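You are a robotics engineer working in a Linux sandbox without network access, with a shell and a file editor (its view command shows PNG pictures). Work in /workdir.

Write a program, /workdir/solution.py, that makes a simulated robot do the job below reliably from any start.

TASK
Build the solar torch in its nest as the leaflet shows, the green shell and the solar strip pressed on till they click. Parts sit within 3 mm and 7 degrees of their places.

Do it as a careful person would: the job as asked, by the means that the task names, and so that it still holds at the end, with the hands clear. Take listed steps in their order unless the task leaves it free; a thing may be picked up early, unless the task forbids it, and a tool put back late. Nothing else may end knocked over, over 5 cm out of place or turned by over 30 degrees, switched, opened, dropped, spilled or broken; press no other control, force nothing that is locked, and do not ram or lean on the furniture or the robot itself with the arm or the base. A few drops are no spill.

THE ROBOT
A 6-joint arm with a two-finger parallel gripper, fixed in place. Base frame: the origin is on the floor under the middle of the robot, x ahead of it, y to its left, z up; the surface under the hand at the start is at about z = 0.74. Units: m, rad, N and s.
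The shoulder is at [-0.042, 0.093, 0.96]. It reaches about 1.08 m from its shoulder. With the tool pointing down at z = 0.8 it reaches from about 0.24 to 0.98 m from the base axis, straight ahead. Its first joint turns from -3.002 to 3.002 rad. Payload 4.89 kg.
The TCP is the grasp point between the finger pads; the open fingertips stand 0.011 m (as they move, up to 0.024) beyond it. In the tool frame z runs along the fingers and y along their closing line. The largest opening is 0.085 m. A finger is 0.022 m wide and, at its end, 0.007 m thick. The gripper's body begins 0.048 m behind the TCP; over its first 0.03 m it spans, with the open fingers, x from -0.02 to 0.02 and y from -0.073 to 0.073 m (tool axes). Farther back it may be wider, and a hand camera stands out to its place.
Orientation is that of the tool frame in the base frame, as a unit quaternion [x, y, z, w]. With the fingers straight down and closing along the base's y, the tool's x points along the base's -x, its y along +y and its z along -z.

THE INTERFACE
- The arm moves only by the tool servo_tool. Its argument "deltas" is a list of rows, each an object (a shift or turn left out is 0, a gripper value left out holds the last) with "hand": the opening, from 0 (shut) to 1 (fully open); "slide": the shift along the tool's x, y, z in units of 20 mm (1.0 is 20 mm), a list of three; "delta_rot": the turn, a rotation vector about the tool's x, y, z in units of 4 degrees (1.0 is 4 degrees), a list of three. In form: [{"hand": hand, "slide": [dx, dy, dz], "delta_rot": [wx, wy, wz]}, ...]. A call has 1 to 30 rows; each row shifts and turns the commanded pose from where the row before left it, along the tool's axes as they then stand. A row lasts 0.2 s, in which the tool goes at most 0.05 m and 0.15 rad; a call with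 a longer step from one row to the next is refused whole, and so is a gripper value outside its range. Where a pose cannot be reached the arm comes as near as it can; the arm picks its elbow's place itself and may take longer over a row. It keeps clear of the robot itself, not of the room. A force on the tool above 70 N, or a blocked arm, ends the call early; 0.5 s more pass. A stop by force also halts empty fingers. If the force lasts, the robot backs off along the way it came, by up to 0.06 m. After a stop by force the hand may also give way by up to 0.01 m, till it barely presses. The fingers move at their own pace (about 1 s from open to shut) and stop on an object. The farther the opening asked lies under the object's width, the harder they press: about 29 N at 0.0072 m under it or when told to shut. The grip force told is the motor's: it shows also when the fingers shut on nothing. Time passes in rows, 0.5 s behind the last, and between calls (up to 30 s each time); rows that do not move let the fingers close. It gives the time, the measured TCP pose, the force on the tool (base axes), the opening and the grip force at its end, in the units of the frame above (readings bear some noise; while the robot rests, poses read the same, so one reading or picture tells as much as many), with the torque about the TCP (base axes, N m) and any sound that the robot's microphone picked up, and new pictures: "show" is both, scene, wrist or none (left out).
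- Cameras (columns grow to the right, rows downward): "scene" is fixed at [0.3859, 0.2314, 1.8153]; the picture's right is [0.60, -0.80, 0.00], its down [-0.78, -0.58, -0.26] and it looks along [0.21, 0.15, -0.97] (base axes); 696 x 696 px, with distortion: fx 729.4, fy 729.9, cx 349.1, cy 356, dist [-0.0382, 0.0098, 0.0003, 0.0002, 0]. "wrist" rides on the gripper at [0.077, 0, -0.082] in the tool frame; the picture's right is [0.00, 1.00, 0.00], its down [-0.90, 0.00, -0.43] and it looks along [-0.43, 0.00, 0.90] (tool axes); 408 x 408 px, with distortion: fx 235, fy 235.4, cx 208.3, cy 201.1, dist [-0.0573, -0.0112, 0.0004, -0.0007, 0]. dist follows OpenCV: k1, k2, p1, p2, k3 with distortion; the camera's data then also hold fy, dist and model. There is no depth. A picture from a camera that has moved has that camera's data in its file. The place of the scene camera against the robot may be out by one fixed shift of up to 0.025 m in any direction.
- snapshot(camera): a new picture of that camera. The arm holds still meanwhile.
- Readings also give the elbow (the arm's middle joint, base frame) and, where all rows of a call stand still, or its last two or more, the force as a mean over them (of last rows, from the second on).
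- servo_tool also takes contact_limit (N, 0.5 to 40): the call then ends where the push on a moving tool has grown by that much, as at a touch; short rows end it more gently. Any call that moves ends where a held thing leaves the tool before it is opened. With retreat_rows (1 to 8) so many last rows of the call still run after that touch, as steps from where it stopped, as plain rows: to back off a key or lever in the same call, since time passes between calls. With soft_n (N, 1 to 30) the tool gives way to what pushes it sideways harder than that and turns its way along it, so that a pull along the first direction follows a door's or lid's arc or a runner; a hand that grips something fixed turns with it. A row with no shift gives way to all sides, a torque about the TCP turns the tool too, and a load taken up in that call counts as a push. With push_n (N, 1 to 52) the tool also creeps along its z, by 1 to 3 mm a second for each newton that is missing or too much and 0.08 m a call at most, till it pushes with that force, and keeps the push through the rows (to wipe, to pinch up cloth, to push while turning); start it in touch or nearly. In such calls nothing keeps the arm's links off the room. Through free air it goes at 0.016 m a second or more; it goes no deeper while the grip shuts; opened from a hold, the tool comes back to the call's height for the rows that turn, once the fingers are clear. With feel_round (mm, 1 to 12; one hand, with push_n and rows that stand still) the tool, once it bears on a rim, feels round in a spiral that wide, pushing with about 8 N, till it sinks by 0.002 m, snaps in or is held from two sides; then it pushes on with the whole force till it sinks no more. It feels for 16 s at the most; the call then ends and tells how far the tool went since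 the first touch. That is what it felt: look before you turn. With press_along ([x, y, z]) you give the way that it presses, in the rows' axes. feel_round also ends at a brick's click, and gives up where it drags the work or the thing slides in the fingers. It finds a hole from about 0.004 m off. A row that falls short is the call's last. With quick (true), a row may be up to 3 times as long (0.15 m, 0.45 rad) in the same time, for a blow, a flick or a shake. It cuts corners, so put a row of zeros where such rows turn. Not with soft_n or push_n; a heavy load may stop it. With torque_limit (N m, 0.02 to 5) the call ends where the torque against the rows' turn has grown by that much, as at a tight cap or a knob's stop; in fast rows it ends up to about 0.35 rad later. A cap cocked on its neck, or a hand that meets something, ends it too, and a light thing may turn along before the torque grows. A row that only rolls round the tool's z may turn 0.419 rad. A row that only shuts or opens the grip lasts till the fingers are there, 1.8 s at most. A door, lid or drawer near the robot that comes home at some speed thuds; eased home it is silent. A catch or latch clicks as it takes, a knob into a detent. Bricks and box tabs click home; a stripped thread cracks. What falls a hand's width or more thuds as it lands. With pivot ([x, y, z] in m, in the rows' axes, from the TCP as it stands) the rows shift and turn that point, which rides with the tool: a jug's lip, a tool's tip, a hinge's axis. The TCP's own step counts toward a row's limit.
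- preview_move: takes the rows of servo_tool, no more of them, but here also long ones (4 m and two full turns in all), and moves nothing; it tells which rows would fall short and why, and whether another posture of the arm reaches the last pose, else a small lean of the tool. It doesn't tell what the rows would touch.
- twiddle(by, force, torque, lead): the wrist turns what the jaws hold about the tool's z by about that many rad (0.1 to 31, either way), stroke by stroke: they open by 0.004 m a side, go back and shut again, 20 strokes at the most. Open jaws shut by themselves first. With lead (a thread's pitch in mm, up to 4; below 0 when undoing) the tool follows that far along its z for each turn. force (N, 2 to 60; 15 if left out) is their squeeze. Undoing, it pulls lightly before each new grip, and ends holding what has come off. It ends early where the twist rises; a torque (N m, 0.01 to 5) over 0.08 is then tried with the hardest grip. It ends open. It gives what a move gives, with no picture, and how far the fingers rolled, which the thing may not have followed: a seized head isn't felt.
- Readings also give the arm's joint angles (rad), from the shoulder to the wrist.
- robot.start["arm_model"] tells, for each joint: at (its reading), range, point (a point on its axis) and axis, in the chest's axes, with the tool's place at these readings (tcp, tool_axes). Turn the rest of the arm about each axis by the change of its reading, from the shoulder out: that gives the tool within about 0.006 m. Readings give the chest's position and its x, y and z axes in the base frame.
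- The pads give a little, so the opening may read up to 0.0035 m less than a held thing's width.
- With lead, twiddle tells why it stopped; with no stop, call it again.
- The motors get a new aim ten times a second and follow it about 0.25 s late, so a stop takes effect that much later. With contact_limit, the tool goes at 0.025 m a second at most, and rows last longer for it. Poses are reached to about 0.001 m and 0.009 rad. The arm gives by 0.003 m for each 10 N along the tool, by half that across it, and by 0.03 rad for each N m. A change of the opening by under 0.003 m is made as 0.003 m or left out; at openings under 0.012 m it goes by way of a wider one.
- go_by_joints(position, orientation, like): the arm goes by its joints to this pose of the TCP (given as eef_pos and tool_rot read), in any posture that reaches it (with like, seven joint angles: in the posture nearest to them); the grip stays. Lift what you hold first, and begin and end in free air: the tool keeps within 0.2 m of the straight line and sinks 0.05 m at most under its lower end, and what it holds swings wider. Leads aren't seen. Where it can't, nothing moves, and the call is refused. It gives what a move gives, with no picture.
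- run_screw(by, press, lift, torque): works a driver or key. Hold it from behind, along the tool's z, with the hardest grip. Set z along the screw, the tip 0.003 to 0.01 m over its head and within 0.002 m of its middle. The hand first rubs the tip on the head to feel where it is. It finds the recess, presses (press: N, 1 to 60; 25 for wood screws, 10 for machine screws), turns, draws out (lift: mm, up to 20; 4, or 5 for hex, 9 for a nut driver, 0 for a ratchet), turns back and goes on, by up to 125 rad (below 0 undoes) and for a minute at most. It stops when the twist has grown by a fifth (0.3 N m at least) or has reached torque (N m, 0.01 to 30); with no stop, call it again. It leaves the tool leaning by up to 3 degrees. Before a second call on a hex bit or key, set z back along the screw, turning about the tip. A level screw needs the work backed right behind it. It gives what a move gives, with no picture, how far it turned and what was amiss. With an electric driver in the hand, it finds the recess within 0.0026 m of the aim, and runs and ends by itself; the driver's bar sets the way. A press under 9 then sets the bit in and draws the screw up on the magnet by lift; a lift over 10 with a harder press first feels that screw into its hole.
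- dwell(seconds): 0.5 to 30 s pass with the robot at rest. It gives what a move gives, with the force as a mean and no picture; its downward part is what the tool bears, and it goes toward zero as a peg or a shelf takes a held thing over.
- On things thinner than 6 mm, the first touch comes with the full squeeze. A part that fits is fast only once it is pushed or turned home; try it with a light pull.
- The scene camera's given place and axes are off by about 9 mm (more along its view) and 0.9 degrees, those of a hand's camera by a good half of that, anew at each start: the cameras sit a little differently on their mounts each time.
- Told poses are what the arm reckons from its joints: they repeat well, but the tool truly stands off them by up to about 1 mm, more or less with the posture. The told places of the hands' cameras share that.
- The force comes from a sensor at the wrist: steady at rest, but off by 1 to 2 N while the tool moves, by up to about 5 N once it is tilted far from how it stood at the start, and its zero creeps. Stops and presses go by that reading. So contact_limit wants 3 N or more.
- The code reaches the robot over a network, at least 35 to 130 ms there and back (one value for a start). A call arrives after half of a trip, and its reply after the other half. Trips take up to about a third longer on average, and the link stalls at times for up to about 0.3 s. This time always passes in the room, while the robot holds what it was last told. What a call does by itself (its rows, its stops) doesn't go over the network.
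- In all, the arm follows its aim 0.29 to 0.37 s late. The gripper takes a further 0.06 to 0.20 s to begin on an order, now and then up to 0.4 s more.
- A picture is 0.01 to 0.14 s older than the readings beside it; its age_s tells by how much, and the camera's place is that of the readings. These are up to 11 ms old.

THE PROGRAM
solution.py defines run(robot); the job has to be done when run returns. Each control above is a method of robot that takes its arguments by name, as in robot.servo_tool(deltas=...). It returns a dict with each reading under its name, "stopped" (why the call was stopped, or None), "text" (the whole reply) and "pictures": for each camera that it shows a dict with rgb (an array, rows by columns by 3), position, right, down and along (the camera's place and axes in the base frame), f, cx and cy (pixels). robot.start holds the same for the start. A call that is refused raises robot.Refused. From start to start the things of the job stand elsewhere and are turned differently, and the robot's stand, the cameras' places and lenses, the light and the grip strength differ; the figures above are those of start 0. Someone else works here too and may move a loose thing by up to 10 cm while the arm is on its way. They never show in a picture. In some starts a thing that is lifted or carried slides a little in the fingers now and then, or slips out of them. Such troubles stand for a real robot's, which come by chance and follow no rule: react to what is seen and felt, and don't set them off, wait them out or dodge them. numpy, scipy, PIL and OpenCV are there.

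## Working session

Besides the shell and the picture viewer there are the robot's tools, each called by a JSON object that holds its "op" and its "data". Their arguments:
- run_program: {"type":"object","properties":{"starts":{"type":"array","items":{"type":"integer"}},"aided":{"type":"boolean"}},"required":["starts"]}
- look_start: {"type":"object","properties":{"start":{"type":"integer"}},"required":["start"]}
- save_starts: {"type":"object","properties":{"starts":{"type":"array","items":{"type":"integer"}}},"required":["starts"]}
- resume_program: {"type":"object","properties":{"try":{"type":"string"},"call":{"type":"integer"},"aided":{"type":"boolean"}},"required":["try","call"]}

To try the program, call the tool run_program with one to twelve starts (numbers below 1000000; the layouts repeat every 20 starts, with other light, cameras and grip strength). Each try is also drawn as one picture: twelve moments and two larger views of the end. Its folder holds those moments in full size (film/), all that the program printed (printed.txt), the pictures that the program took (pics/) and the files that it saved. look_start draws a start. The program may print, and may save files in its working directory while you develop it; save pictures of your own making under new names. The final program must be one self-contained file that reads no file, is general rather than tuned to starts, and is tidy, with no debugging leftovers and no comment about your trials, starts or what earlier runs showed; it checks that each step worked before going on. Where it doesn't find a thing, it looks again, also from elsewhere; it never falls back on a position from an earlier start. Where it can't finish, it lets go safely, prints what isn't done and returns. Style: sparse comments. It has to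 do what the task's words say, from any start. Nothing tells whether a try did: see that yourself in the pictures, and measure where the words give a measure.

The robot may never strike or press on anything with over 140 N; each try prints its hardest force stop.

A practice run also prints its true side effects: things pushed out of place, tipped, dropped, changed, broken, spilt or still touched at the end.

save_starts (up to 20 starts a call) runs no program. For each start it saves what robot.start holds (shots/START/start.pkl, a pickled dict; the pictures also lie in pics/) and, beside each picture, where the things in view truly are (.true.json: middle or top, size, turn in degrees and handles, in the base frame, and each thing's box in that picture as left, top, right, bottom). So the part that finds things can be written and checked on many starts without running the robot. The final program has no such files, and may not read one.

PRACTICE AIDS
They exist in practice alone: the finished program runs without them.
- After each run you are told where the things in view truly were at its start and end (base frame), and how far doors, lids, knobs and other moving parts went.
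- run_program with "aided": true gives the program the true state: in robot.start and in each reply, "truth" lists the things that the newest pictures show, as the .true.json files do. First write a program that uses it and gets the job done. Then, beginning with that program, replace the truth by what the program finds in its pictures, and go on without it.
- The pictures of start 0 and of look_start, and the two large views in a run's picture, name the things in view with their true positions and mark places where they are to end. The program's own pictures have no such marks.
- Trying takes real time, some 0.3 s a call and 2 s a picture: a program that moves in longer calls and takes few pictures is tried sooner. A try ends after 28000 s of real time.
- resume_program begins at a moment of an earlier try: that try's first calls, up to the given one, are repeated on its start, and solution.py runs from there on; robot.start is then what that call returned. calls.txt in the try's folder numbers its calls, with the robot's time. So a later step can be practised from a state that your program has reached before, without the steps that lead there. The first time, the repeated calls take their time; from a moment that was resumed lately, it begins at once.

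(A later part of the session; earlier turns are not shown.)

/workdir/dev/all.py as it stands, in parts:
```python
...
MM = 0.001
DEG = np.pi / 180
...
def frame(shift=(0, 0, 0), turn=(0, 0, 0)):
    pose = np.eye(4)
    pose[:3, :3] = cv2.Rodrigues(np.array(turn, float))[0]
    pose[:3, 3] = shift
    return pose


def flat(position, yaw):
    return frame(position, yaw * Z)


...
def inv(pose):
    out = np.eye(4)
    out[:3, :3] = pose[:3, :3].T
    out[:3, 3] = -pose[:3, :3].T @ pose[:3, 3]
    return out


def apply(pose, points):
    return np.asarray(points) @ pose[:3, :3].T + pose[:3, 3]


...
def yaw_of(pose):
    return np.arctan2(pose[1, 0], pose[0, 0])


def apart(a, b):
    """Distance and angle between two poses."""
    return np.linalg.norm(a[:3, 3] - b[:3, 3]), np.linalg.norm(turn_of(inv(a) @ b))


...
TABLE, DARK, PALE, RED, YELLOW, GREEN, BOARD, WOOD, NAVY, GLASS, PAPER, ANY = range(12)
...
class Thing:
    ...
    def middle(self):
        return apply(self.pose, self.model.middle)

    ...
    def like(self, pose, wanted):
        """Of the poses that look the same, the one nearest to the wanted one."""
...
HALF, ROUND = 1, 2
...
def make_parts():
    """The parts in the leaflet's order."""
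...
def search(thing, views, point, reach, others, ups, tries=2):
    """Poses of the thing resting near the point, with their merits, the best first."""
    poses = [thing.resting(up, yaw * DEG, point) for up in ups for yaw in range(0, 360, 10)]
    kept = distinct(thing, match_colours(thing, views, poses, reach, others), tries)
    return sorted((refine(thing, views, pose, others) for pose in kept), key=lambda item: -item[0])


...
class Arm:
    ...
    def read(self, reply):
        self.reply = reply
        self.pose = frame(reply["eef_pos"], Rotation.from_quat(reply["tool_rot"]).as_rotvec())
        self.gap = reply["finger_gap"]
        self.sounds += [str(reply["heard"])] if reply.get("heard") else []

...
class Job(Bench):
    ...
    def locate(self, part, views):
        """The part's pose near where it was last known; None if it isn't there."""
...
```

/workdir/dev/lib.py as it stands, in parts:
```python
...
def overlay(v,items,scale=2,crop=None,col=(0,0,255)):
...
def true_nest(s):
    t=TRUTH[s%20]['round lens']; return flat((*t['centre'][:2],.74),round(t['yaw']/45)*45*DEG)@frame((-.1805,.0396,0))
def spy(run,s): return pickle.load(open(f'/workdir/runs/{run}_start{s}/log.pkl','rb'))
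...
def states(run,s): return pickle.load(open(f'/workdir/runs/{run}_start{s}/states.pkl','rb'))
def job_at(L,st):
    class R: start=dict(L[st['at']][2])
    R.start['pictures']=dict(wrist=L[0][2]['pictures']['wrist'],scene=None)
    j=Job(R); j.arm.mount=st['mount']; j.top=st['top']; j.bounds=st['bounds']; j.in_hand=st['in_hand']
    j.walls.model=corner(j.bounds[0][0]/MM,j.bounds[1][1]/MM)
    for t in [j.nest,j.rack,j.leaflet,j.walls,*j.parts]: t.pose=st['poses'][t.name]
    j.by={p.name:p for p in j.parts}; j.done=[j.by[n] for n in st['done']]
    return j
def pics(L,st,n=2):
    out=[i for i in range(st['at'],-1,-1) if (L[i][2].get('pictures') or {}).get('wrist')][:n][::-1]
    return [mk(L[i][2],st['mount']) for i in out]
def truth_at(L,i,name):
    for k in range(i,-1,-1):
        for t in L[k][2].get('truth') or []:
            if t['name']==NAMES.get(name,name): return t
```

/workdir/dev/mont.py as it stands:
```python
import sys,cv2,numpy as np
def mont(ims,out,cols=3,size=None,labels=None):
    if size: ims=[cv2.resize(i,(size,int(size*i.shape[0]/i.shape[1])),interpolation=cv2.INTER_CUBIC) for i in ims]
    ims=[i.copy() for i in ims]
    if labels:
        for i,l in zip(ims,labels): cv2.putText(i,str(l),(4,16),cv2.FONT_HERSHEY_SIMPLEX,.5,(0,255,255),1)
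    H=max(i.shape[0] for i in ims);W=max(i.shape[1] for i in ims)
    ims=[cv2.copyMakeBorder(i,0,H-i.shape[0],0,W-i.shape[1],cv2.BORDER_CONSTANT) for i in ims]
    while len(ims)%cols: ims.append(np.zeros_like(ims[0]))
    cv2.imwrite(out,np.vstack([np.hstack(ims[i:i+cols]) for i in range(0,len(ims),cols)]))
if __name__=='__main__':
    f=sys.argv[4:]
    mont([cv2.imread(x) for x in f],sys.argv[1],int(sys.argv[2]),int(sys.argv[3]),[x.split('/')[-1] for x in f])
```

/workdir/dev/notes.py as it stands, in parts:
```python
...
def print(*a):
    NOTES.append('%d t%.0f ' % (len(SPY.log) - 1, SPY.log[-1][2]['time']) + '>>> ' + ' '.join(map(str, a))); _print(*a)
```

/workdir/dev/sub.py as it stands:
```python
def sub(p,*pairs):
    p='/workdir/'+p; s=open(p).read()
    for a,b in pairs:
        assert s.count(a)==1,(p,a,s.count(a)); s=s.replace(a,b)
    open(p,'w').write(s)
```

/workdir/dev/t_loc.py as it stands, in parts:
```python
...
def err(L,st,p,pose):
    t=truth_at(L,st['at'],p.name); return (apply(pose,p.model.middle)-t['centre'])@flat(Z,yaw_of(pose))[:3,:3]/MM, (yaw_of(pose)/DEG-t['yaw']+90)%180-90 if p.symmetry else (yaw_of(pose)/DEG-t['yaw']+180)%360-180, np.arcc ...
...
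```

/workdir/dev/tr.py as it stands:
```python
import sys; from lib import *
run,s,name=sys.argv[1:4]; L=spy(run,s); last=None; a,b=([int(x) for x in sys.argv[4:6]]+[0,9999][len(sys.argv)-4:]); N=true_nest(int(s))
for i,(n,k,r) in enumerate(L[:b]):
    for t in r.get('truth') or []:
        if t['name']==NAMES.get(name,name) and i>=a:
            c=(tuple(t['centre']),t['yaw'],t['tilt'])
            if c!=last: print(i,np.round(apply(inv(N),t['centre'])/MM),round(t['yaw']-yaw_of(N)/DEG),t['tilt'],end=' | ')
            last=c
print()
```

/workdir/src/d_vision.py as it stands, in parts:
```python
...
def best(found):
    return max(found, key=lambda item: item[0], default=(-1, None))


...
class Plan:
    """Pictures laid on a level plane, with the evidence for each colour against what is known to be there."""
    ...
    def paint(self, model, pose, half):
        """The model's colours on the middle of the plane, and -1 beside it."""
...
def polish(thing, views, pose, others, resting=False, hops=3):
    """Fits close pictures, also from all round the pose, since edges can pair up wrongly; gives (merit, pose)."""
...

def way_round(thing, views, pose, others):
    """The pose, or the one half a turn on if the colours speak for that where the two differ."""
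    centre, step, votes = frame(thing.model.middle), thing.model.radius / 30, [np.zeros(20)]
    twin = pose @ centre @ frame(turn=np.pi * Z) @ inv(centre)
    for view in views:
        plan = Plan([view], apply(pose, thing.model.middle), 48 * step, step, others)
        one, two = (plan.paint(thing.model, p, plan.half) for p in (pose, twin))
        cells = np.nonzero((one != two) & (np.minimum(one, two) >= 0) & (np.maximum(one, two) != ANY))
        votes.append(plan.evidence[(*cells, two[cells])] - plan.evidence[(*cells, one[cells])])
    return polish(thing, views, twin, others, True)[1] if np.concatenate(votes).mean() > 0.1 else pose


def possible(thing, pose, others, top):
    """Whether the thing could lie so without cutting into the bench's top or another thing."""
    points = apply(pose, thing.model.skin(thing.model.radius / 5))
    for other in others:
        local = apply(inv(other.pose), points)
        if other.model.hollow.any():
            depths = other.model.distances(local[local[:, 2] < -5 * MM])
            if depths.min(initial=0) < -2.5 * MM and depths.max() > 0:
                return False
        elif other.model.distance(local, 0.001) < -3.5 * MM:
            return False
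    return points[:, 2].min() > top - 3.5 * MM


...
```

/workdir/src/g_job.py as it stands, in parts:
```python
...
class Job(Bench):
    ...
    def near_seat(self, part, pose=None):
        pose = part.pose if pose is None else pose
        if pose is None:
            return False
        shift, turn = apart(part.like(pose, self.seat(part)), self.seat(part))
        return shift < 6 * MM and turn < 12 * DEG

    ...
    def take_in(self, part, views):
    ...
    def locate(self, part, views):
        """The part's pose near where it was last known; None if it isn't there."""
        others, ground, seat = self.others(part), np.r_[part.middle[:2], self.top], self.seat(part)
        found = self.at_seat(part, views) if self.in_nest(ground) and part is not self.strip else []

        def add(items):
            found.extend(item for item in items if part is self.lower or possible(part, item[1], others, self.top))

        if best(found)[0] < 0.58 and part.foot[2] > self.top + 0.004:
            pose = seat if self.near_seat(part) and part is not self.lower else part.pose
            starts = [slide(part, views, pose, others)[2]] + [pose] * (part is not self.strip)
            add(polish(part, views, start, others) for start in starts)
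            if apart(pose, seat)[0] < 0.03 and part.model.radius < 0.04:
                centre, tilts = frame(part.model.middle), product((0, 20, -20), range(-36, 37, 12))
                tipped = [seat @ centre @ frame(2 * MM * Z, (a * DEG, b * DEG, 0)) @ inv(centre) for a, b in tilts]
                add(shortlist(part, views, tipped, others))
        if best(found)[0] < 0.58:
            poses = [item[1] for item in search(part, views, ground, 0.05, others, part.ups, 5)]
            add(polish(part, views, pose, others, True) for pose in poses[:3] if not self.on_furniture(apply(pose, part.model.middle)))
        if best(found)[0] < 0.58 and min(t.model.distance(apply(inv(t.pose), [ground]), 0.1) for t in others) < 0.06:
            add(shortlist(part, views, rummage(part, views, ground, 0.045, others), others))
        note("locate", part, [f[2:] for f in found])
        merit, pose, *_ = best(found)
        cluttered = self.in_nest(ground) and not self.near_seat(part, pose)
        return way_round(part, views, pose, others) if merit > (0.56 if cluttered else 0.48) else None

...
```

View /tmp/see.png

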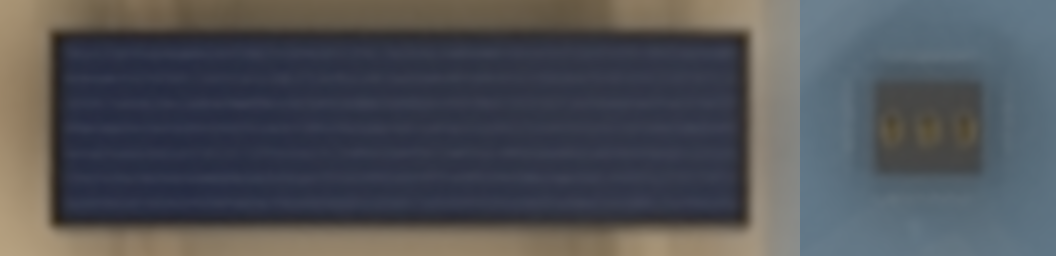

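```bash
cd /workdir; sed -n '/hover switch/,/does not go/p' runs/020_start57/notes.txt | grep -v "slid" | cut -c1-130 | head -14; python3 dev/tr.py 020 57 switch 85 125 | cut -c1-600; echo; grep -B6 -A4 "did not close" runs/020_start60/notes.txt | head -12 | cut -c1-150;  python3 dev/tr.py 020 60 "pin block" 20 45; echo; grep "detour pin\|truth pin\|gripped pin" runs/020_start58/notes.txt | cut -c1-120 | head -24
```

```text
89 t271 hover switch 0.407 0.472 [-0.12 -0.00 -0.]
91 t274 gripped switch 11.60 [0.314 -0.00 0.043] 26.00
93 t278 in hand switch 0.603 0.603
93 t278 truth switch err [-0.73 0.47 -0.36] yaw -0 tilt 2/3
95 t281 down switch [0 0] 7.51 -0.01 [0.093 -0.67 -7.49] True
96 t283 in hand switch 0.597 0.603
96 t283 truth switch err [-0.20 0.289 -0.98] yaw 0 tilt 4/3
98 t285 down switch [1 0] 7.94 -0.01 [-0.53 0.273 -7.94] True
99 t287 in hand switch 0.61 0.61
99 t287 truth switch err [-0.08 0.553 -0.03] yaw -0 tilt 2/4
101 t290 down switch [-1 0] 7.64 -0.02 [-1.09 -0.07 -7.59] True
102 t291 in hand switch 0.556 0.556
102 t291 truth switch err [0.015 -0.27 -0.03] yaw 0 tilt 2/4
104 t294 down switch [0 1] 7.95 -0.01 [-0.50 -0.83 -7.91] True
85 [-121.   81.   10.] -27 0 | 91 [-121.   81.   10.] -29 0 | 92 [-121.   81.   34.] -29 0 | 93 [33. -1. 60.] 0 3 | 94 [33. -1. 51.] 0 3 | 95 [33. -1. 45.] 0 3 | 96 [33. -1. 62.] 0 3 | 97 [33. -1. 51.] 0 4 | 98 [33. -1. 45.] 0 4 | 99 [33. -1. 61.] 0 4 | 100 [30. -1. 51.] 0 4 | 101 [30. -1. 45.] 0 4 | 102 [30. -1. 61.] 0 4 | 103 [32.  1. 52.] 0 4 | 104 [32.  1. 45.] 0 4 | 105 [32.  1. 61.] 0 4 | 106 [32. -3. 51.] 1 4 | 107 [32. -3. 46.] 1 4 | 108 [32. -3. 61.] 1 4 | 109 [33.  1. 52.] 0 4 | 110 [33.  1. 45.] 0 4 | 111 [33.  1. 61.] 0 4 | 112 [30. -2. 51.] 0 4 | 113 [30. -2. 46.] 0 5 | 114 [30. -

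27 t106 truth lower shell err [-0.31 0.028 -0.99] yaw -0 tilt 1/1
27 t106 off seat lower shell [0.139 -0.11 0.00] [1.00 -0.09 0.009]
29 t115 locate pin block [[0.84 0.693] [0.553 0.586] [0.442 0.625]]
29 t115 truth pin block err [-0.52 0.482 -0.37] yaw -0 tilt 0/0
29 t115 off seat pin block [320.11 21.66 -27.37] [-0.27 -1.31 -166.09]
31 t120 hover pin block 0.80 0.85 [-0.07 -0.19 -0.00]
34 t126 >>> pin block: the fingers did not close on it
38 t136 locate pin block [[0.697 0.555] [0.614 0.58] [0.428 0.601]]
38 t136 truth pin block err [-0.64 0.317 -0.48] yaw -1 tilt 180/0
38 t136 off seat pin block [375.35 23.39 -27.53] [25.57 -177.97 1.75]
38 t136 detour pin block [0.227 -0.12 -0.97] 0.026 [0.789 0.00 -0.61]
--
20 [251.  22.  11.] 194 0 | 32 [306.  23.  11.] 197 0 | 42 [306.  24.  10.] 196 0 | 43 [306.  24.  34.] 196 0 | 44 [   1. -140.   29.] 195 53 | 

29 t120 truth pin block err [0.438 0.131 -0.53] yaw 0 tilt 0/0
33 t130 gripped pin block 26.10 [0.117 0.00 0.82] 40.00
42 t151 truth pin block err [0.22 0.138 0.39] yaw 0 tilt 180/180
42 t151 detour pin block [0.349 0.615 -0.70] 0.026 [-1.00 0.00 0.00]
46 t165 gripped pin block 26.10 [0.018 -0.00 0.181] 40.00
48 t172 truth pin block err [0.183 -0.22 0.586] yaw -143 tilt 87/90
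55 t188 truth pin block err [-0.01 0.682 0.533] yaw -154 tilt 90/90
55 t188 detour pin block [-0.60 0.359 -0.70] 0.021 [0.00 1.00 0.00]
59 t202 gripped pin block 20.80 [1.28 0.00 -0.16] 35.00
61 t209 truth pin block err [-1.33 0.463 -0.07] yaw 0 tilt 90/90
68 t224 truth pin block err [-0.65 -0.71 0.279] yaw 0 tilt 90/90
68 t224 detour pin block [-0.18 0.683 -0.70] 0.019 [0.00 0.00 1.00]
73 t238 gripped pin block 14.50 [-0.7 0.00 0.89] 33.17
75 t245 truth pin block err [3.03 -0.63 4.41] yaw 2 tilt 0/17
82 t259 truth pin block err [-0.11 0.547 -0.48] yaw -1 tilt 180/0
82 t259 detour pin block [-0.36 -0.60 -0.70] 0.026 [1.00 0.00 0.00]
86 t270 gripped pin block 26.10 [-0.28 0.00 -0.36] 40.00
88 t276 truth pin block err [0.94 0.312 0.527] yaw -12 tilt 90/90
95 t290 truth pin block err [0.515 -0.37 -0.51] yaw 39 tilt 90/91
95 t290 detour pin block [0.682 0.187 -0.70] 0.026 [0.00 0.00 1.00]
99 t304 gripped pin block 26.10 [0.11 -0.00 -0.23] 40.00
101 t310 truth pin block err [-1.32 -0.23 0.394] yaw 0 tilt 0/1
108 t325 truth pin block err [-0.61 -0.31 -0.31] yaw -0 tilt 0/0
112 t335 gripped pin block 26.10 [0.136 -0.00 0.114] 40.00
```

```bash
cd /workdir; python3 - <<'E'
import glob,re,collections
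first=collections.Counter(); seqs=[]
for f in sorted(glob.glob('runs/01[6-9]_start*/notes.txt')+glob.glob('runs/02*_start*/notes.txt')):
    cur=None; det=False
    for l in open(f):
        if ' detour ' in l: det=True
        if ' off seat ' in l: det=False
        m=re.search(r' down ([a-z ]+) \[(-?\d) (-?\d)\] (\S+)',l)
        if m and not det:
            if m[2]==m[3]=='0': cur=[f[5:16],l.split()[0],m[1]]; seqs.append(cur); first[m[1]]+=1
            cur.append('%s,%s:%s'%(m[2],m[3],m[4][:4]))
print(first)
for s in seqs:
    if len(s)>4: print(*s)
E
python3 - <<'E'
import sys; sys.path.insert(0,'/workdir/dev')
from lib import *
import lib
out=[]; lib.note=lambda *a: out.append(a)
ims=[]
for run,s,at in (('020',60,38),('020',58,82)):
    L=spy(run,s); st=[x for x in states(run,s) if x['at']==at][-1]; j=job_at(L,st); p=j.by[st['part']]; vs=pics(L,st)
    pose=j.locate(p,vs); print(out[-1][2])
    for v in vs: ims.append(overlay(v,[(p.model,pose)],5,(apply(pose,p.model.middle),35)))
cv2.imwrite('/tmp/see.png',np.hstack(ims))
E
```

```text
Counter({'pin block': 53, 'lower shell': 52, 'circuit board': 51, 'switch': 51, 'battery': 50, 'lamp cup': 48, 'green shell': 45, 'lens': 44, 'solar strip': 42})
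016_start15 64 battery 0,0:9.90 1,0:4.53
017_start21 81 switch 0,0:7.01 1,0:7.62 -1,0:-0.6
017_start24 37 pin block 0,0:9.53 1,0:9.91 -1,0:10.8 0,1:10.8 0,-1:3.58
017_start24 104 switch 0,0:8.88 1,0:9.60 -1,0:1.06
017_start26 125 switch 0,0:10.2 1,0:12.4 -1,0:10.2 0,1:9.85 0,-1:9.95 1,1:9.85 -1,-1:10.2 1,-1:12.3 -1,1:10.0
017_start32 39 pin block 0,0:10.4 1,0:10.3 -1,0:3.66
017_start32 75 circuit board 0,0:5.78 1,0:6.13 -1,0:5.72 0,1:6.07 0,-1:5.43 1,1:1.26
018_start43 81 switch 0,0:8.45 1,0:8.81 -1,0:0.77
019_start58 77 pin block 0,0:6.24 1,0:6.34 -1,0:6.44 0,1:6.54 0,-1:14.3 1,1:6.14 -1,-1:14.4 1,-1:14.4 -1,1:13.5
020_start57 95 switch 0,0:7.51 1,0:7.94 -1,0:7.64 0,1:7.95 0,-1:8.17 1,1:8.19 -1,-1:8.57 1,-1:8.05 -1,1:7.97
020_start63 201 green shell 0,0:15.2 1,0:15.1 -1,0:14.7 0,1:15.1 0,-1:14.9 1,1:15.1 -1,-1:14.5 1,-1:14.9 -1,1:14.7
[(np.float64(0.6970812061672625), np.float64(0.554869811018311)), (np.float64(0.6144160771859146), np.float64(0.5796726384548362)), (np.float64(0.428344387267123), np.float64(0.6008288545661522))]
[(np.float64(0.8058274444525265), np.float64(0.7116100617297688)), (np.float64(0.809501408606602), np.float64(0.6935052264804484)), (np.float64(0.5288206228387198), np.float64(0.673402958257346))]
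```

View /tmp/see.png

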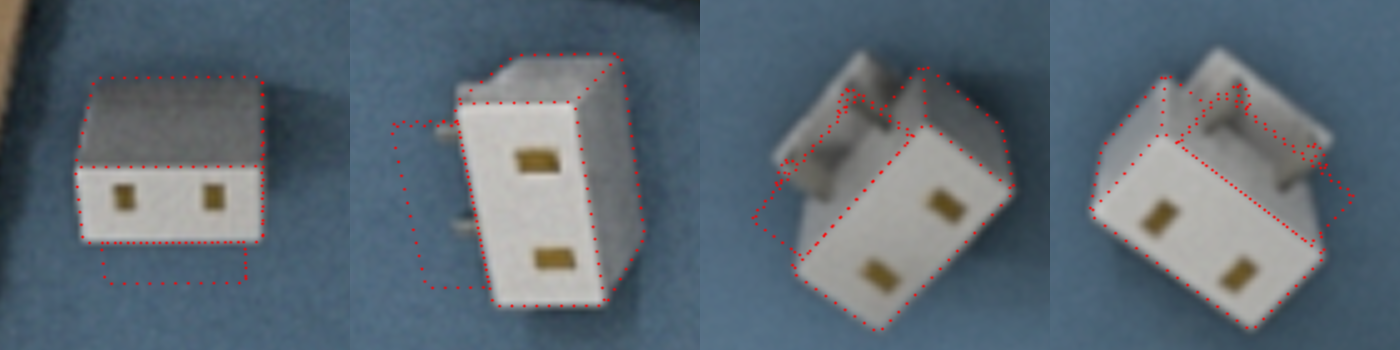

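```bash
cd /workdir; python3 - <<'E'
import sys; sys.path.insert(0,'dev')
from sub import sub
s=open('src/d_vision.py').read(); a=s.index('def way_round'); b=s.index('def possible')
s=s[:a]+'''def duel(thing, views, pose, rival, others):
    """How much the colours speak for the rival where it differs from the pose, from -2 to 2."""
    step, votes = thing.model.radius / 30, [np.zeros(50)]
    for view in views:
        plan = Plan([view], apply(pose, thing.model.middle), 56 * step, step, others)
        evidence = np.dstack([plan.evidence, np.zeros((*plan.stray.shape, 2))])
        one, two = (plan.paint(thing.model, p, plan.half) for p in (pose, rival))
        cells = np.nonzero((one != two) & (one != ANY) & (two != ANY))
        votes.append(evidence[(*cells, two[cells])] - evidence[(*cells, one[cells])])
    return np.concatenate(votes).mean()


def settle(thing, views, found, others):
    """The best of the poses found; edges say little about which way round or up it is, so the colours decide that."""
    (merit, pose, *_), centre = best(found), frame(thing.model.middle)
    for rival in [item[1] for item in found if item[0] > merit - 0.15]:
        if apart(thing.like(rival, pose), pose)[1] > 60 * DEG and duel(thing, views, pose, rival, others) > 0.15:
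            pose = rival
    twin = pose @ centre @ frame(turn=np.pi * Z) @ inv(centre)
    return polish(thing, views, twin, others, True)[1] if duel(thing, views, pose, twin, others) > 0.15 else pose


'''+s[b:]
open('src/d_vision.py','w').write(s)
sub('src/g_job.py',('way_round(part, views, pose, others)','settle(part, views, found, others)'))
E
cat > dev/t_duel.py <<'E'
import sys,lib; from lib import *
from t_loc import err
out=[]; lib.note=lambda *a: out.append(a); D=[]; _d=lib.duel
def duel2(*a): D.append(_d(*a)); return D[-1]
lib.duel=duel2; n=0; stats={}
for d in sorted(sum((glob.glob(f'/workdir/runs/{r}_start*') for r in sys.argv[1:]),[])):
    run,s=d[14:17],d.split('start')[-1]; L=spy(run,s); last=None
    for st in states(run,s):
        if st['tag']!='inspect': continue
        j=job_at(L,st); p=j.by[st['part']]; t=truth_at(L,st['at'],p.name); j.lean=3
        if p in j.done or np.linalg.norm(p.middle[:2]-t['centre'][:2])>.04 or (j.near_seat(p) and n%3) or (t['centre'],p.name)==last: n+=1; continue
        last=t['centre'],p.name; n+=1
        vs=pics(L,st); D.clear(); j.take_in(p,vs); pose=j.locate(p,vs); f=out[-1][2]
        if pose is None: print(run,s,st['at'],p.name,'none',t['tilt'],' '.join('%.2f/%.2f'%a for a in f)); continue
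        e,y,ti=err(L,st,p,pose)
        if p.symmetry==ROUND: ti=min(abs(ti),abs(abs(ti)-90),abs(abs(ti)-180))
        bad=np.abs(e[:2]).max()>2.3 or abs(e[2])>3 or (abs(y)>4 and p.symmetry!=ROUND and not 60<t['tilt']<120) or abs(ti)>6
        stats.setdefault(p.name,[]).append(D[-1])
        if bad or max(D)>.05: print(run,s,st['at'],p.name[:7],'BAD' if bad else 'ok',e,'%.0f %.0f'%(y,ti),t['tilt'],' '.join('%.2f/%.2f'%a for a in f[:4]),'duels',np.array(D),flush=True)
for k,v in stats.items(): print(k,len(v),np.percentile(v,[0,50,90,100]))
E
cat dev/t_down.py; python3 dev/t_duel.py 020 017 > /tmp/a.txt 2>&1 & python3 dev/t_duel.py 019 018 > /tmp/b.txt 2>&1; wait; cat /tmp/a.txt /tmp/b.txt | cut -c1-170
```

```text
import sys,re; from lib import *
out={}
for d in sorted(sum((glob.glob(f'/workdir/runs/{r}_start*') for r in sys.argv[1:]),[])):
    run,s=d[14:17],d.split('start')[-1]; L=spy(run,s); N=open(d+'/notes.txt').read().splitlines()
    for x in N:
        m=re.match(r'(\d+) t\d+ down ([a-z ]+) \[(.*?)\] (\S+) (\S+)',x)
        if m and float(m.group(5))>-100:
            i=int(m.group(1)); f=np.array(L[i][2]['ft_force'])-L[i-1][2]['ft_force']
            out.setdefault(m.group(2),[]).append('%s:%.1f/%.1f/%.1f%s'%(s,float(m.group(4)),float(m.group(5)),f[2],'*' if L[i][2]['stopped'] else ''))
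for k,v in out.items(): print(k,' '.join(v))
Still running in the background as job /tmp/bash_jobs.1000/2da2d5a9e10f (pid 7184).
```

```bash
cat /tmp/a.txt /tmp/b.txt | cut -c1-170; cd /workdir; cat dev/t_off.py
```

```text
017 24 143 lens BAD [-0.07  0.1   0.53] -17 31 15 0.90/0.81 0.90/0.81 0.90/0.81 0.79/0.79 duels [0.]
017 24 177 lens BAD [0.06 0.21 0.3 ] 83 7 94 0.65/0.45 0.30/0.51 0.32/0.48 duels [0.]
017 26 59 circuit ok [-0.14 -0.38 -0.19] 0 0 0 0.45/0.54 0.50/0.50 0.34/0.46 duels [ 0.48 -0.5  -0.64]
017 26 68 circuit ok [-0.22  0.74 -0.26] -0 0 0 0.47/0.56 0.51/0.51 0.38/0.46 duels [ 0.51 -0.52 -0.67 -0.55]
017 26 78 circuit ok [-0.31  0.96 -0.2 ] 0 0 0 0.39/0.55 0.41/0.51 0.32/0.47 duels [ 0.48 -0.42 -0.58 -0.53]
017 32 137 lens BAD [0.06 0.53 0.31] 11 15 98 0.77/0.76 0.16/0.55 duels [0.]
020 55 155 lens BAD [ 1.22 -0.64  0.69] 5 16 82 0.79/0.56 0.18/0.34 0.15/0.24 duels [0.]
020 55 175 lamp cu BAD [-2.29 -0.53 -1.36] -19 9 83 0.53/0.41 0.51/0.42 0.44/0.42 duels [-0.44]
020 58 82 pin blo ok [ 0.02  0.55 -0.4 ] -0 1 0 0.81/0.71 0.81/0.69 0.53/0.67 duels [ 0.55 -0.56 -0.61]
020 58 264 solar s BAD [ 0.73  1.31 -5.1 ] 0 -7 7 0.64/0.45 duels [0.]
020 60 79 battery BAD [-0.27 -0.25 -0.2 ] 180 -0 180 0.66/0.69 0.66/0.68 0.35/0.67 duels [0.02 0.02]
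020 61 67 pin blo ok [-0.34  0.19 -0.59] 73 -1 91 0.75/0.79 0.78/0.80 0.43/0.77 duels [ 0.22 -0.21 -0.77]
020 62 142 lamp cu BAD [-0.38  0.61 -1.93] 89 9 82 0.53/0.48 0.53/0.48 0.33/0.49 duels [-0.54]
020 63 178 green shell none 176 0.25/0.66 0.23/0.64
020 63 235 green shell none 176 0.28/0.62 0.28/0.65 0.08/0.47
lower shell 35 [-0.58 -0.49 -0.3  -0.24]
pin block 45 [-0.82 -0.7  -0.55 -0.48]
battery 34 [-1.57 -1.5  -1.35  0.02]
circuit board 32 [-0.92 -0.54 -0.23 -0.2 ]
switch 42 [0. 0. 0. 0.]
lamp cup 35 [-0.75 -0.73 -0.55 -0.44]
lens 36 [0. 0. 0. 0.]
green shell 30 [-0.58 -0.47 -0.42 -0.34]
solar strip 37 [0. 0. 0. 0.]
019 54 216 lens BAD [ 0.21 -0.15  3.59] 1 7 98 0.49/0.70 0.24/0.44 0.18/0.55 duels [0.]
019 57 127 lamp cup none 66 0.28/0.55
lower shell 34 [-0.56 -0.49 -0.28 -0.24]
pin block 45 [-0.81 -0.72 -0.53 -0.42]
battery 37 [-1.55 -1.5  -1.35 -0.57]
circuit board 33 [-0.9  -0.55 -0.24  0.05]
switch 33 [0. 0. 0. 0.]
lamp cup 24 [-0.74 -0.74 -0.57 -0.39]
lens 27 [0. 0. 0. 0.]
green shell 22 [-0.57 -0.48 -0.41 -0.38]
solar strip 23 [0. 0. 0. 0.]
import sys,re; from lib import *
name=sys.argv[1]
for d in sorted(sum((glob.glob(f'/workdir/runs/{r}_start*') for r in sys.argv[2:]),[])):
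    run,s=d[14:17],d.split('start')[-1]; L=spy(run,s); N=open(d+'/notes.txt').read().splitlines(); Ns=true_nest(int(s))
    for st in states(run,s):
        if st['tag']!='hand' or st['part']!=name: continue
        j=job_at(L,st); p=j.by[name]; t=truth_at(L,st['at'],name); sh=truth_at(L,st['at'],'lower shell'); R=flat(Z,round(yaw_of(j.nest.pose)/DEG/45)*45*DEG)[:3,:3]
        if not j.in_nest(np.array(t['centre'])): continue
        v=pics(L,st,1)[0]; P=v.tool@st['in_hand']
        dn=[x for x in N if ' down '+name in x and int(x.split()[0])>st['at']][:1]; of=[x for x in N if 'truth '+name in x and int(x.split()[0])>st['at']+2][:1]
        print(d[14:],'true rel shell',((np.array(t['centre'])-sh['centre'])@R/MM)[:2].round(1),'est rel shell',((apply(P,p.model.middle)-j.lower.middle)@R/MM)[:2].round(1),'shell err',((j.lower.middle-sh['centre'])@R/MM)[:2].round(1),dn and dn[0].split(']',1)[1][:40],of and of[0].split('tilt')[-1])
```

```bash
cd /workdir; cat > dev/t_bias.py <<'E'
import sys,re; from lib import *
R0={}
for d in sorted(sum((glob.glob(f'/workdir/runs/{r}_start*') for r in sys.argv[1:]),[])):
    run,s=d[14:17],d.split('start')[-1]; L=spy(run,s); N=open(d+'/notes.txt').read().splitlines(); S=states(run,s); Rn=flat(Z,yaw_of(true_nest(int(s))))[:3,:3]
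    for x in N:
        m=re.match(r'(\d+) t\d+ down ([a-z ]+) \[0 0\] (\S+) (\S+)',x)
        if not m: continue
        i=int(m[1]); name=m[2]; t=truth_at(L,i-1,name); sh=truth_at(L,i-1,'lower shell')
        if name in('lower shell','solar strip') or np.linalg.norm(np.array(t['centre'][:2])-sh['centre'][:2])>.09: continue
        st=[q for q in S if q['at']<i][-1]; p=[q for q in make_parts() if q.name==name][0]; sm=make_parts()[0].model.middle
        want=np.array(p.seat)+(p.model.middle-sm)/MM
        e=((np.array(t['centre'])-sh['centre'])@Rn/MM-want)[:2]
        est=((apply(st['poses']['lower shell'],sm)-sh['centre'])@Rn/MM)[:2]
        R0.setdefault(name,[]).append([*e,*est,t['tilt'],float(m[3])>p.way_in.slack,sh['tilt']])
for k,v in R0.items():
    v=np.array(v); v=v[np.abs(v[:,:2]).max(1)<5]; print(k,len(v),'mean',v.mean(0),'sd',v.std(0)[:4])
    for r in v[v[:,5]>0]: print('   snag',r)
E
python3 dev/t_bias.py 016 017 018 019 020
```

```text
pin block 52 mean [0.06 0.06 0.   0.17 2.35 0.04 2.33] sd [0.6  0.64 0.51 0.49]
   snag [ 1.01  0.71 -0.07  0.43  3.    1.    3.  ]
   snag [1.72 0.   0.77 0.04 5.   1.   3.  ]
battery 50 mean [ 0.06  0.12 -0.01  0.3   2.44  0.02  2.42] sd [0.7  0.61 0.51 0.4 ]
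   snag [ 0.95  0.   -0.78  0.12  3.    1.    3.  ]
circuit board 51 mean [-0.14 -0.22 -0.02  0.29  2.35  0.02  2.29] sd [0.68 0.71 0.47 0.47]
   snag [-0.24 -0.71  0.21 -0.05  3.    1.    3.  ]
switch 51 mean [ 0.03 -0.4  -0.04  0.28  2.82  0.1   2.86] sd [0.72 0.63 0.47 0.45]
   snag [ 0.83 -1.41  1.13 -0.46  2.    1.    3.  ]
   snag [ 0.83 -1.41 -0.07 -0.13  3.    1.    3.  ]
   snag [ 2.95 -2.12  0.12  0.28 17.    1.    3.  ]
   snag [ 0.3  -1.    0.11  0.78  2.    1.    3.  ]
   snag [ 0.83  0.   -0.04  0.52  3.    1.    3.  ]
lamp cup 48 mean [-0.66 -0.29 -0.07  0.29 90.25  0.31  2.6 ] sd [0.79 0.64 0.55 0.47]
   snag [-1.2   0.   -0.35  0.63 90.    1.    3.  ]
   snag [-0.1   0.71  1.41  0.4  90.    1.    3.  ]
   snag [-1.2  -1.    0.66  0.29 90.    1.    3.  ]
   snag [-2.2   0.   -1.1   0.28 90.    1.    3.  ]
   snag [-1.2  -0.   -0.2   0.29 90.    1.    3.  ]
   snag [-0.1  -0.71  1.24  0.04 90.    1.    3.  ]
   snag [ 0.61 -1.41 -0.36  0.11 90.    1.    3.  ]
   snag [-0.8  -0.   -0.12  0.64 90.    1.    3.  ]
   snag [-0.1  -0.71  0.62  0.24 90.    1.    3.  ]
   snag [-0.2   0.   -0.36  0.87 90.    1.    3.  ]
   snag [-0.1  -0.71 -0.16 -0.01 90.    1.    3.  ]
   snag [-0.2  -1.   -1.19  0.25 90.    1.    3.  ]
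   snag [-1.2  -1.   -1.07  0.33 91.    1.    3.  ]
   snag [-0.2  -1.   -0.22  0.28 90.    1.    3.  ]
   snag [-1.2  -1.   -0.39  0.94 90.    1.    3.  ]
lens 44 mean [-0.2  -0.31 -0.08  0.32 90.34  1.    2.64] sd [0.66 0.6  0.54 0.46]
   snag [-0.26  0.71 -0.18  1.01 91.    1.    0.  ]
   snag [-0.75  0.   -0.49  0.54 90.    1.    3.  ]
   snag [-0.75  0.   -0.2   0.71 90.    1.    3.  ]
   snag [-0.75 -1.   -0.56 -0.22 91.    1.    3.  ]
   snag [ 0.45 -0.    0.41  0.33 90.    1.    3.  ]
   snag [ 0.45  0.    1.29  0.56 90.    1.    3.  ]
   snag [-0.75 -1.   -0.33  0.54 90.    1.    3.  ]
   snag [ 0.45  0.   -0.43 -0.31 90.    1.    0.  ]
   snag [ 0.45 -0.    1.28 -0.24 90.    1.    3.  ]
   snag [-0.75 -0.    0.09 -0.12 90.    1.    0.  ]
   snag [-0.75 -0.   -0.51  0.62 89.    1.    3.  ]
   snag [ 0.45 -1.41 -0.21 -0.2  89.    1.    3.  ]
   snag [-0.26 -0.71 -0.15 -0.03 89.    1.    3.  ]
   snag [ 0.25  0.    0.25  1.13 90.    1.    3.  ]
   snag [-0.97 -0.   -0.68 -0.14 90.    1.    3.  ]
   snag [-0.26 -0.71 -0.03  0.39 90.    1.    3.  ]
   snag [-0.97  0.   -0.29  0.19 90.    1.    3.  ]
   snag [ 1.15 -0.71  0.81  0.27 90.    1.    3.  ]
   snag [ 0.25 -1.   -0.6   0.01 91.    1.    3.  ]
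   snag [-0.97  0.   -0.27 -0.11 91.    1.    3.  ]
   snag [ 0.45 -1.41  0.64  0.76 91.    1.    3.  ]
   snag [-0.75 -0.    0.02  0.37 90.    1.    1.  ]
   snag [-0.75 -0.   -0.24  0.64 91.    1.    3.  ]
   snag [ 1.15  0.71  0.77  0.66 90.    1.    3.  ]
   snag [-0.26 -0.71 -0.14 -0.97 91.    1.    3.  ]
   snag [-0.97 -0.   -0.25 -0.26 90.    1.    3.  ]
   snag [-0.75  0.   -0.29  0.55 91.    1.    3.  ]
   snag [ 0.45 -0.    0.16  0.8  90.    1.    3.  ]
   snag [-0.26 -0.71 -0.38 -0.62 90.    1.    3.  ]
   snag [ 0.45 -0.    0.18  0.28 90.    1.    3.  ]
   snag [ 1.15 -0.71  0.04  0.5  89.    1.    3.  ]
   snag [-0.75 -1.   -0.01  1.19 91.    1.    3.  ]
   snag [-1.75  0.   -0.87 -0.21 93.    1.    3.  ]
   snag [ 0.45 -0.    0.17  0.48 91.    1.    3.  ]
   snag [-0.26  0.71 -0.32  0.34 90.    1.    3.  ]
   snag [-0.26 -0.71  0.28  0.7  91.    1.    3.  ]
   snag [ 0.25 -2.    0.16  0.86 91.    1.    3.  ]
   snag [ 0.25 -0.   -1.51  0.27 91.    1.    3.  ]
   snag [-0.26 -0.71 -0.34  0.28 91.    1.    1.  ]
   snag [-0.75  0.   -1.    0.49 90.    1.    3.  ]
   snag [-0.26  0.71 -0.05  0.51 91.    1.    2.  ]
   snag [ 0.45 -0.    0.69  0.1  91.    1.    1.  ]
   snag [-0.75 -1.   -0.4   0.6  90.    1.    3.  ]
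   snag [-0.75 -1.    0.06  0.77 90.    1.    3.  ]
green shell 45 mean [ 0.15 -0.71  0.02  0.32  6.4   0.02  2.62] sd [0.58 0.85 0.53 0.52]
   snag [  0.     0.     0.05   0.86 171.     1.     3.  ]
```

```bash
cd /workdir; cat > solution.py <<'E'
import numpy as np
def run(robot):
    p0=np.array(robot.start['eef_pos']); t0=robot.start['time']
    r=robot.servo_tool(deltas=[{}]*6,push_n=6,feel_round=3)
    print(((np.array(r['eef_pos'])-p0)*1e3).round(1),round(r['time']-t0,1),r['ft_force'],r['finger_gap'],r['stopped'])
    print(r['text'][:420])
E
grep -n "^9[3-6]" runs/020_start57/calls.txt | cut -c1-120
```

```text
93:93 278.5 s servo_tool
94:94 279.7 s servo_tool
95:95 281.1 s servo_tool
96:96 282.6 s servo_tool
```

{"op": "resume_program", "data": {"try": "020_start57", "call": 95}}

```text
start 57: the program ran to its end; ended at 284 s after 1 calls; force stops 0; side effects: nt switch is still touched; picture: runs/021_start57/film.png
truly, at the start (base frame, m): lower shell middle [0.412, 0.371, 0.75], turned -51.0 degrees; charging pin block middle [0.723, 0.318, 0.751], turned 110.0 degrees; torch battery middle [0.465, 0.229, 0.751], turned -21.0 degrees; circuit board middle [0.868, 0.188, 0.747], turned 175.0 degrees; switch block middle [0.571, 0.445, 0.75], turned -72.0 degrees; lamp cup middle [0.743, 0.103, 0.771], turned -135.0 degrees; round lens middle [0.699, 0.147, 0.771], turned -45.0 degrees; upper shell middle [0.482, 0.506, 0.754], turned 63.0 degrees; solar strip middle [0.812, 0.034, 0.76], turned -45.0 degrees
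truly, at the end (base frame, m): lower shell middle [0.599, 0.302, 0.767], turned -45.0 degrees; charging pin block middle [0.55, 0.351, 0.778], turned -45.0 degrees; torch battery middle [0.576, 0.325, 0.778], turned -45.0 degrees; circuit board middle [0.604, 0.297, 0.783], turned -45.0 degrees; switch block middle [0.622, 0.279, 0.777], turned -45.0 degrees; lamp cup middle [0.743, 0.103, 0.771], turned -135.0 degrees; round lens middle [0.699, 0.147, 0.771], turned -45.0 degrees; upper shell middle [0.482, 0.506, 0.754], turned 63.0 degrees; solar strip middle [0.812, 0.034, 0.76], turned -45.0 degrees; leaflet middle [0.812, 0.49, 0.873], turned -46.0 degrees
[-0.3  0.  -8.1] 2.7 [-0.3, 0.5, 0.7] 0.0116 stopped in row 6: it sank and bears again, or is held from two sides; the commanded pose is now the measured one
time: 283.8
eef_pos: [0.6211, 0.279, 0.8041]
tool_rot: [0.925, -0.38, 0.007, -0.018]
ft_force: [-0.3, 0.5, 0.7]
mean force: [-0.82, 0.39, 3.83]
moment: [-0.09, -0.03, 0.01]
finger_gap: 0.0116
finger_force: 34.0
joint angles: [0.237, 0.56, 0.0, 1.794, 2.388, 1.55, -2.122]
elbow: [0.2779, 0.06, 1.3199]
joints allow a turn about the tool's z of: [5.061, -0.873]
the tool went since the first touch: [-0.0002, -0.0002, -0.
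```

{"op": "resume_program", "data": {"try": "017_start24", "call": 37}}

```text
start 24: the program ran to its end; ended at 138 s after 1 calls; force stops 0; side effects: nt lower is still touched; nt plug is still touched; picture: runs/022_start24/film.png
truly, at the start (base frame, m): lower shell middle [0.419, 0.311, 0.75], turned -70.0 degrees; charging pin block middle [0.837, 0.241, 0.751], turned 138.0 degrees; torch battery middle [0.719, 0.371, 0.751], turned 109.0 degrees; circuit board middle [0.861, 0.166, 0.747], turned 73.0 degrees; switch block middle [0.604, 0.218, 0.75], turned -23.0 degrees; lamp cup middle [0.849, 0.067, 0.771], turned -135.0 degrees; round lens middle [0.805, 0.112, 0.771], turned -45.0 degrees; upper shell middle [0.541, 0.531, 0.754], turned -61.0 degrees; solar strip middle [0.918, -0.001, 0.76], turned -45.0 degrees
truly, at the end (base frame, m): lower shell middle [0.706, 0.269, 0.767], turned -45.0 degrees; charging pin block middle [0.657, 0.319, 0.78], turned -45.0 degrees; torch battery middle [0.719, 0.371, 0.751], turned 109.0 degrees; circuit board middle [0.861, 0.166, 0.747], turned 73.0 degrees; switch block middle [0.604, 0.218, 0.75], turned -23.0 degrees; lamp cup middle [0.849, 0.067, 0.771], turned -135.0 degrees; round lens middle [0.805, 0.112, 0.771], turned -45.0 degrees; upper shell middle [0.541, 0.531, 0.754], turned -61.0 degrees; solar strip middle [0.918, -0.001, 0.76], turned -45.0 degrees; leaflet middle [0.974, 0.385, 0.873], turned -42.0 degrees
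[-0.8  3.3 -6.9] 6.8 [0.9, -1.6, 0.8] 0.0259 stopped in row 6: it sank and bears again, or is held from two sides; the commanded pose is now the measured one
time: 137.5
eef_pos: [0.6579, 0.3158, 0.8027]
tool_rot: [0.924, -0.381, 0.014, -0.017]
ft_force: [0.9, -1.6, 0.8]
mean force: [0.2, -0.45, 5.14]
moment: [0.0, 0.09, -0.02]
finger_gap: 0.0259
finger_force: 37.2
joint angles: [0.283, 0.649, 0.0, 1.641, 2.334, 1.562, -2.077]
elbow: [0.3051, 0.078, 1.2992]
joints allow a turn about the tool's z of: [5.061, -0.873]
the tool went since the first touch: [-0.0012, 0.003, 0.0
```

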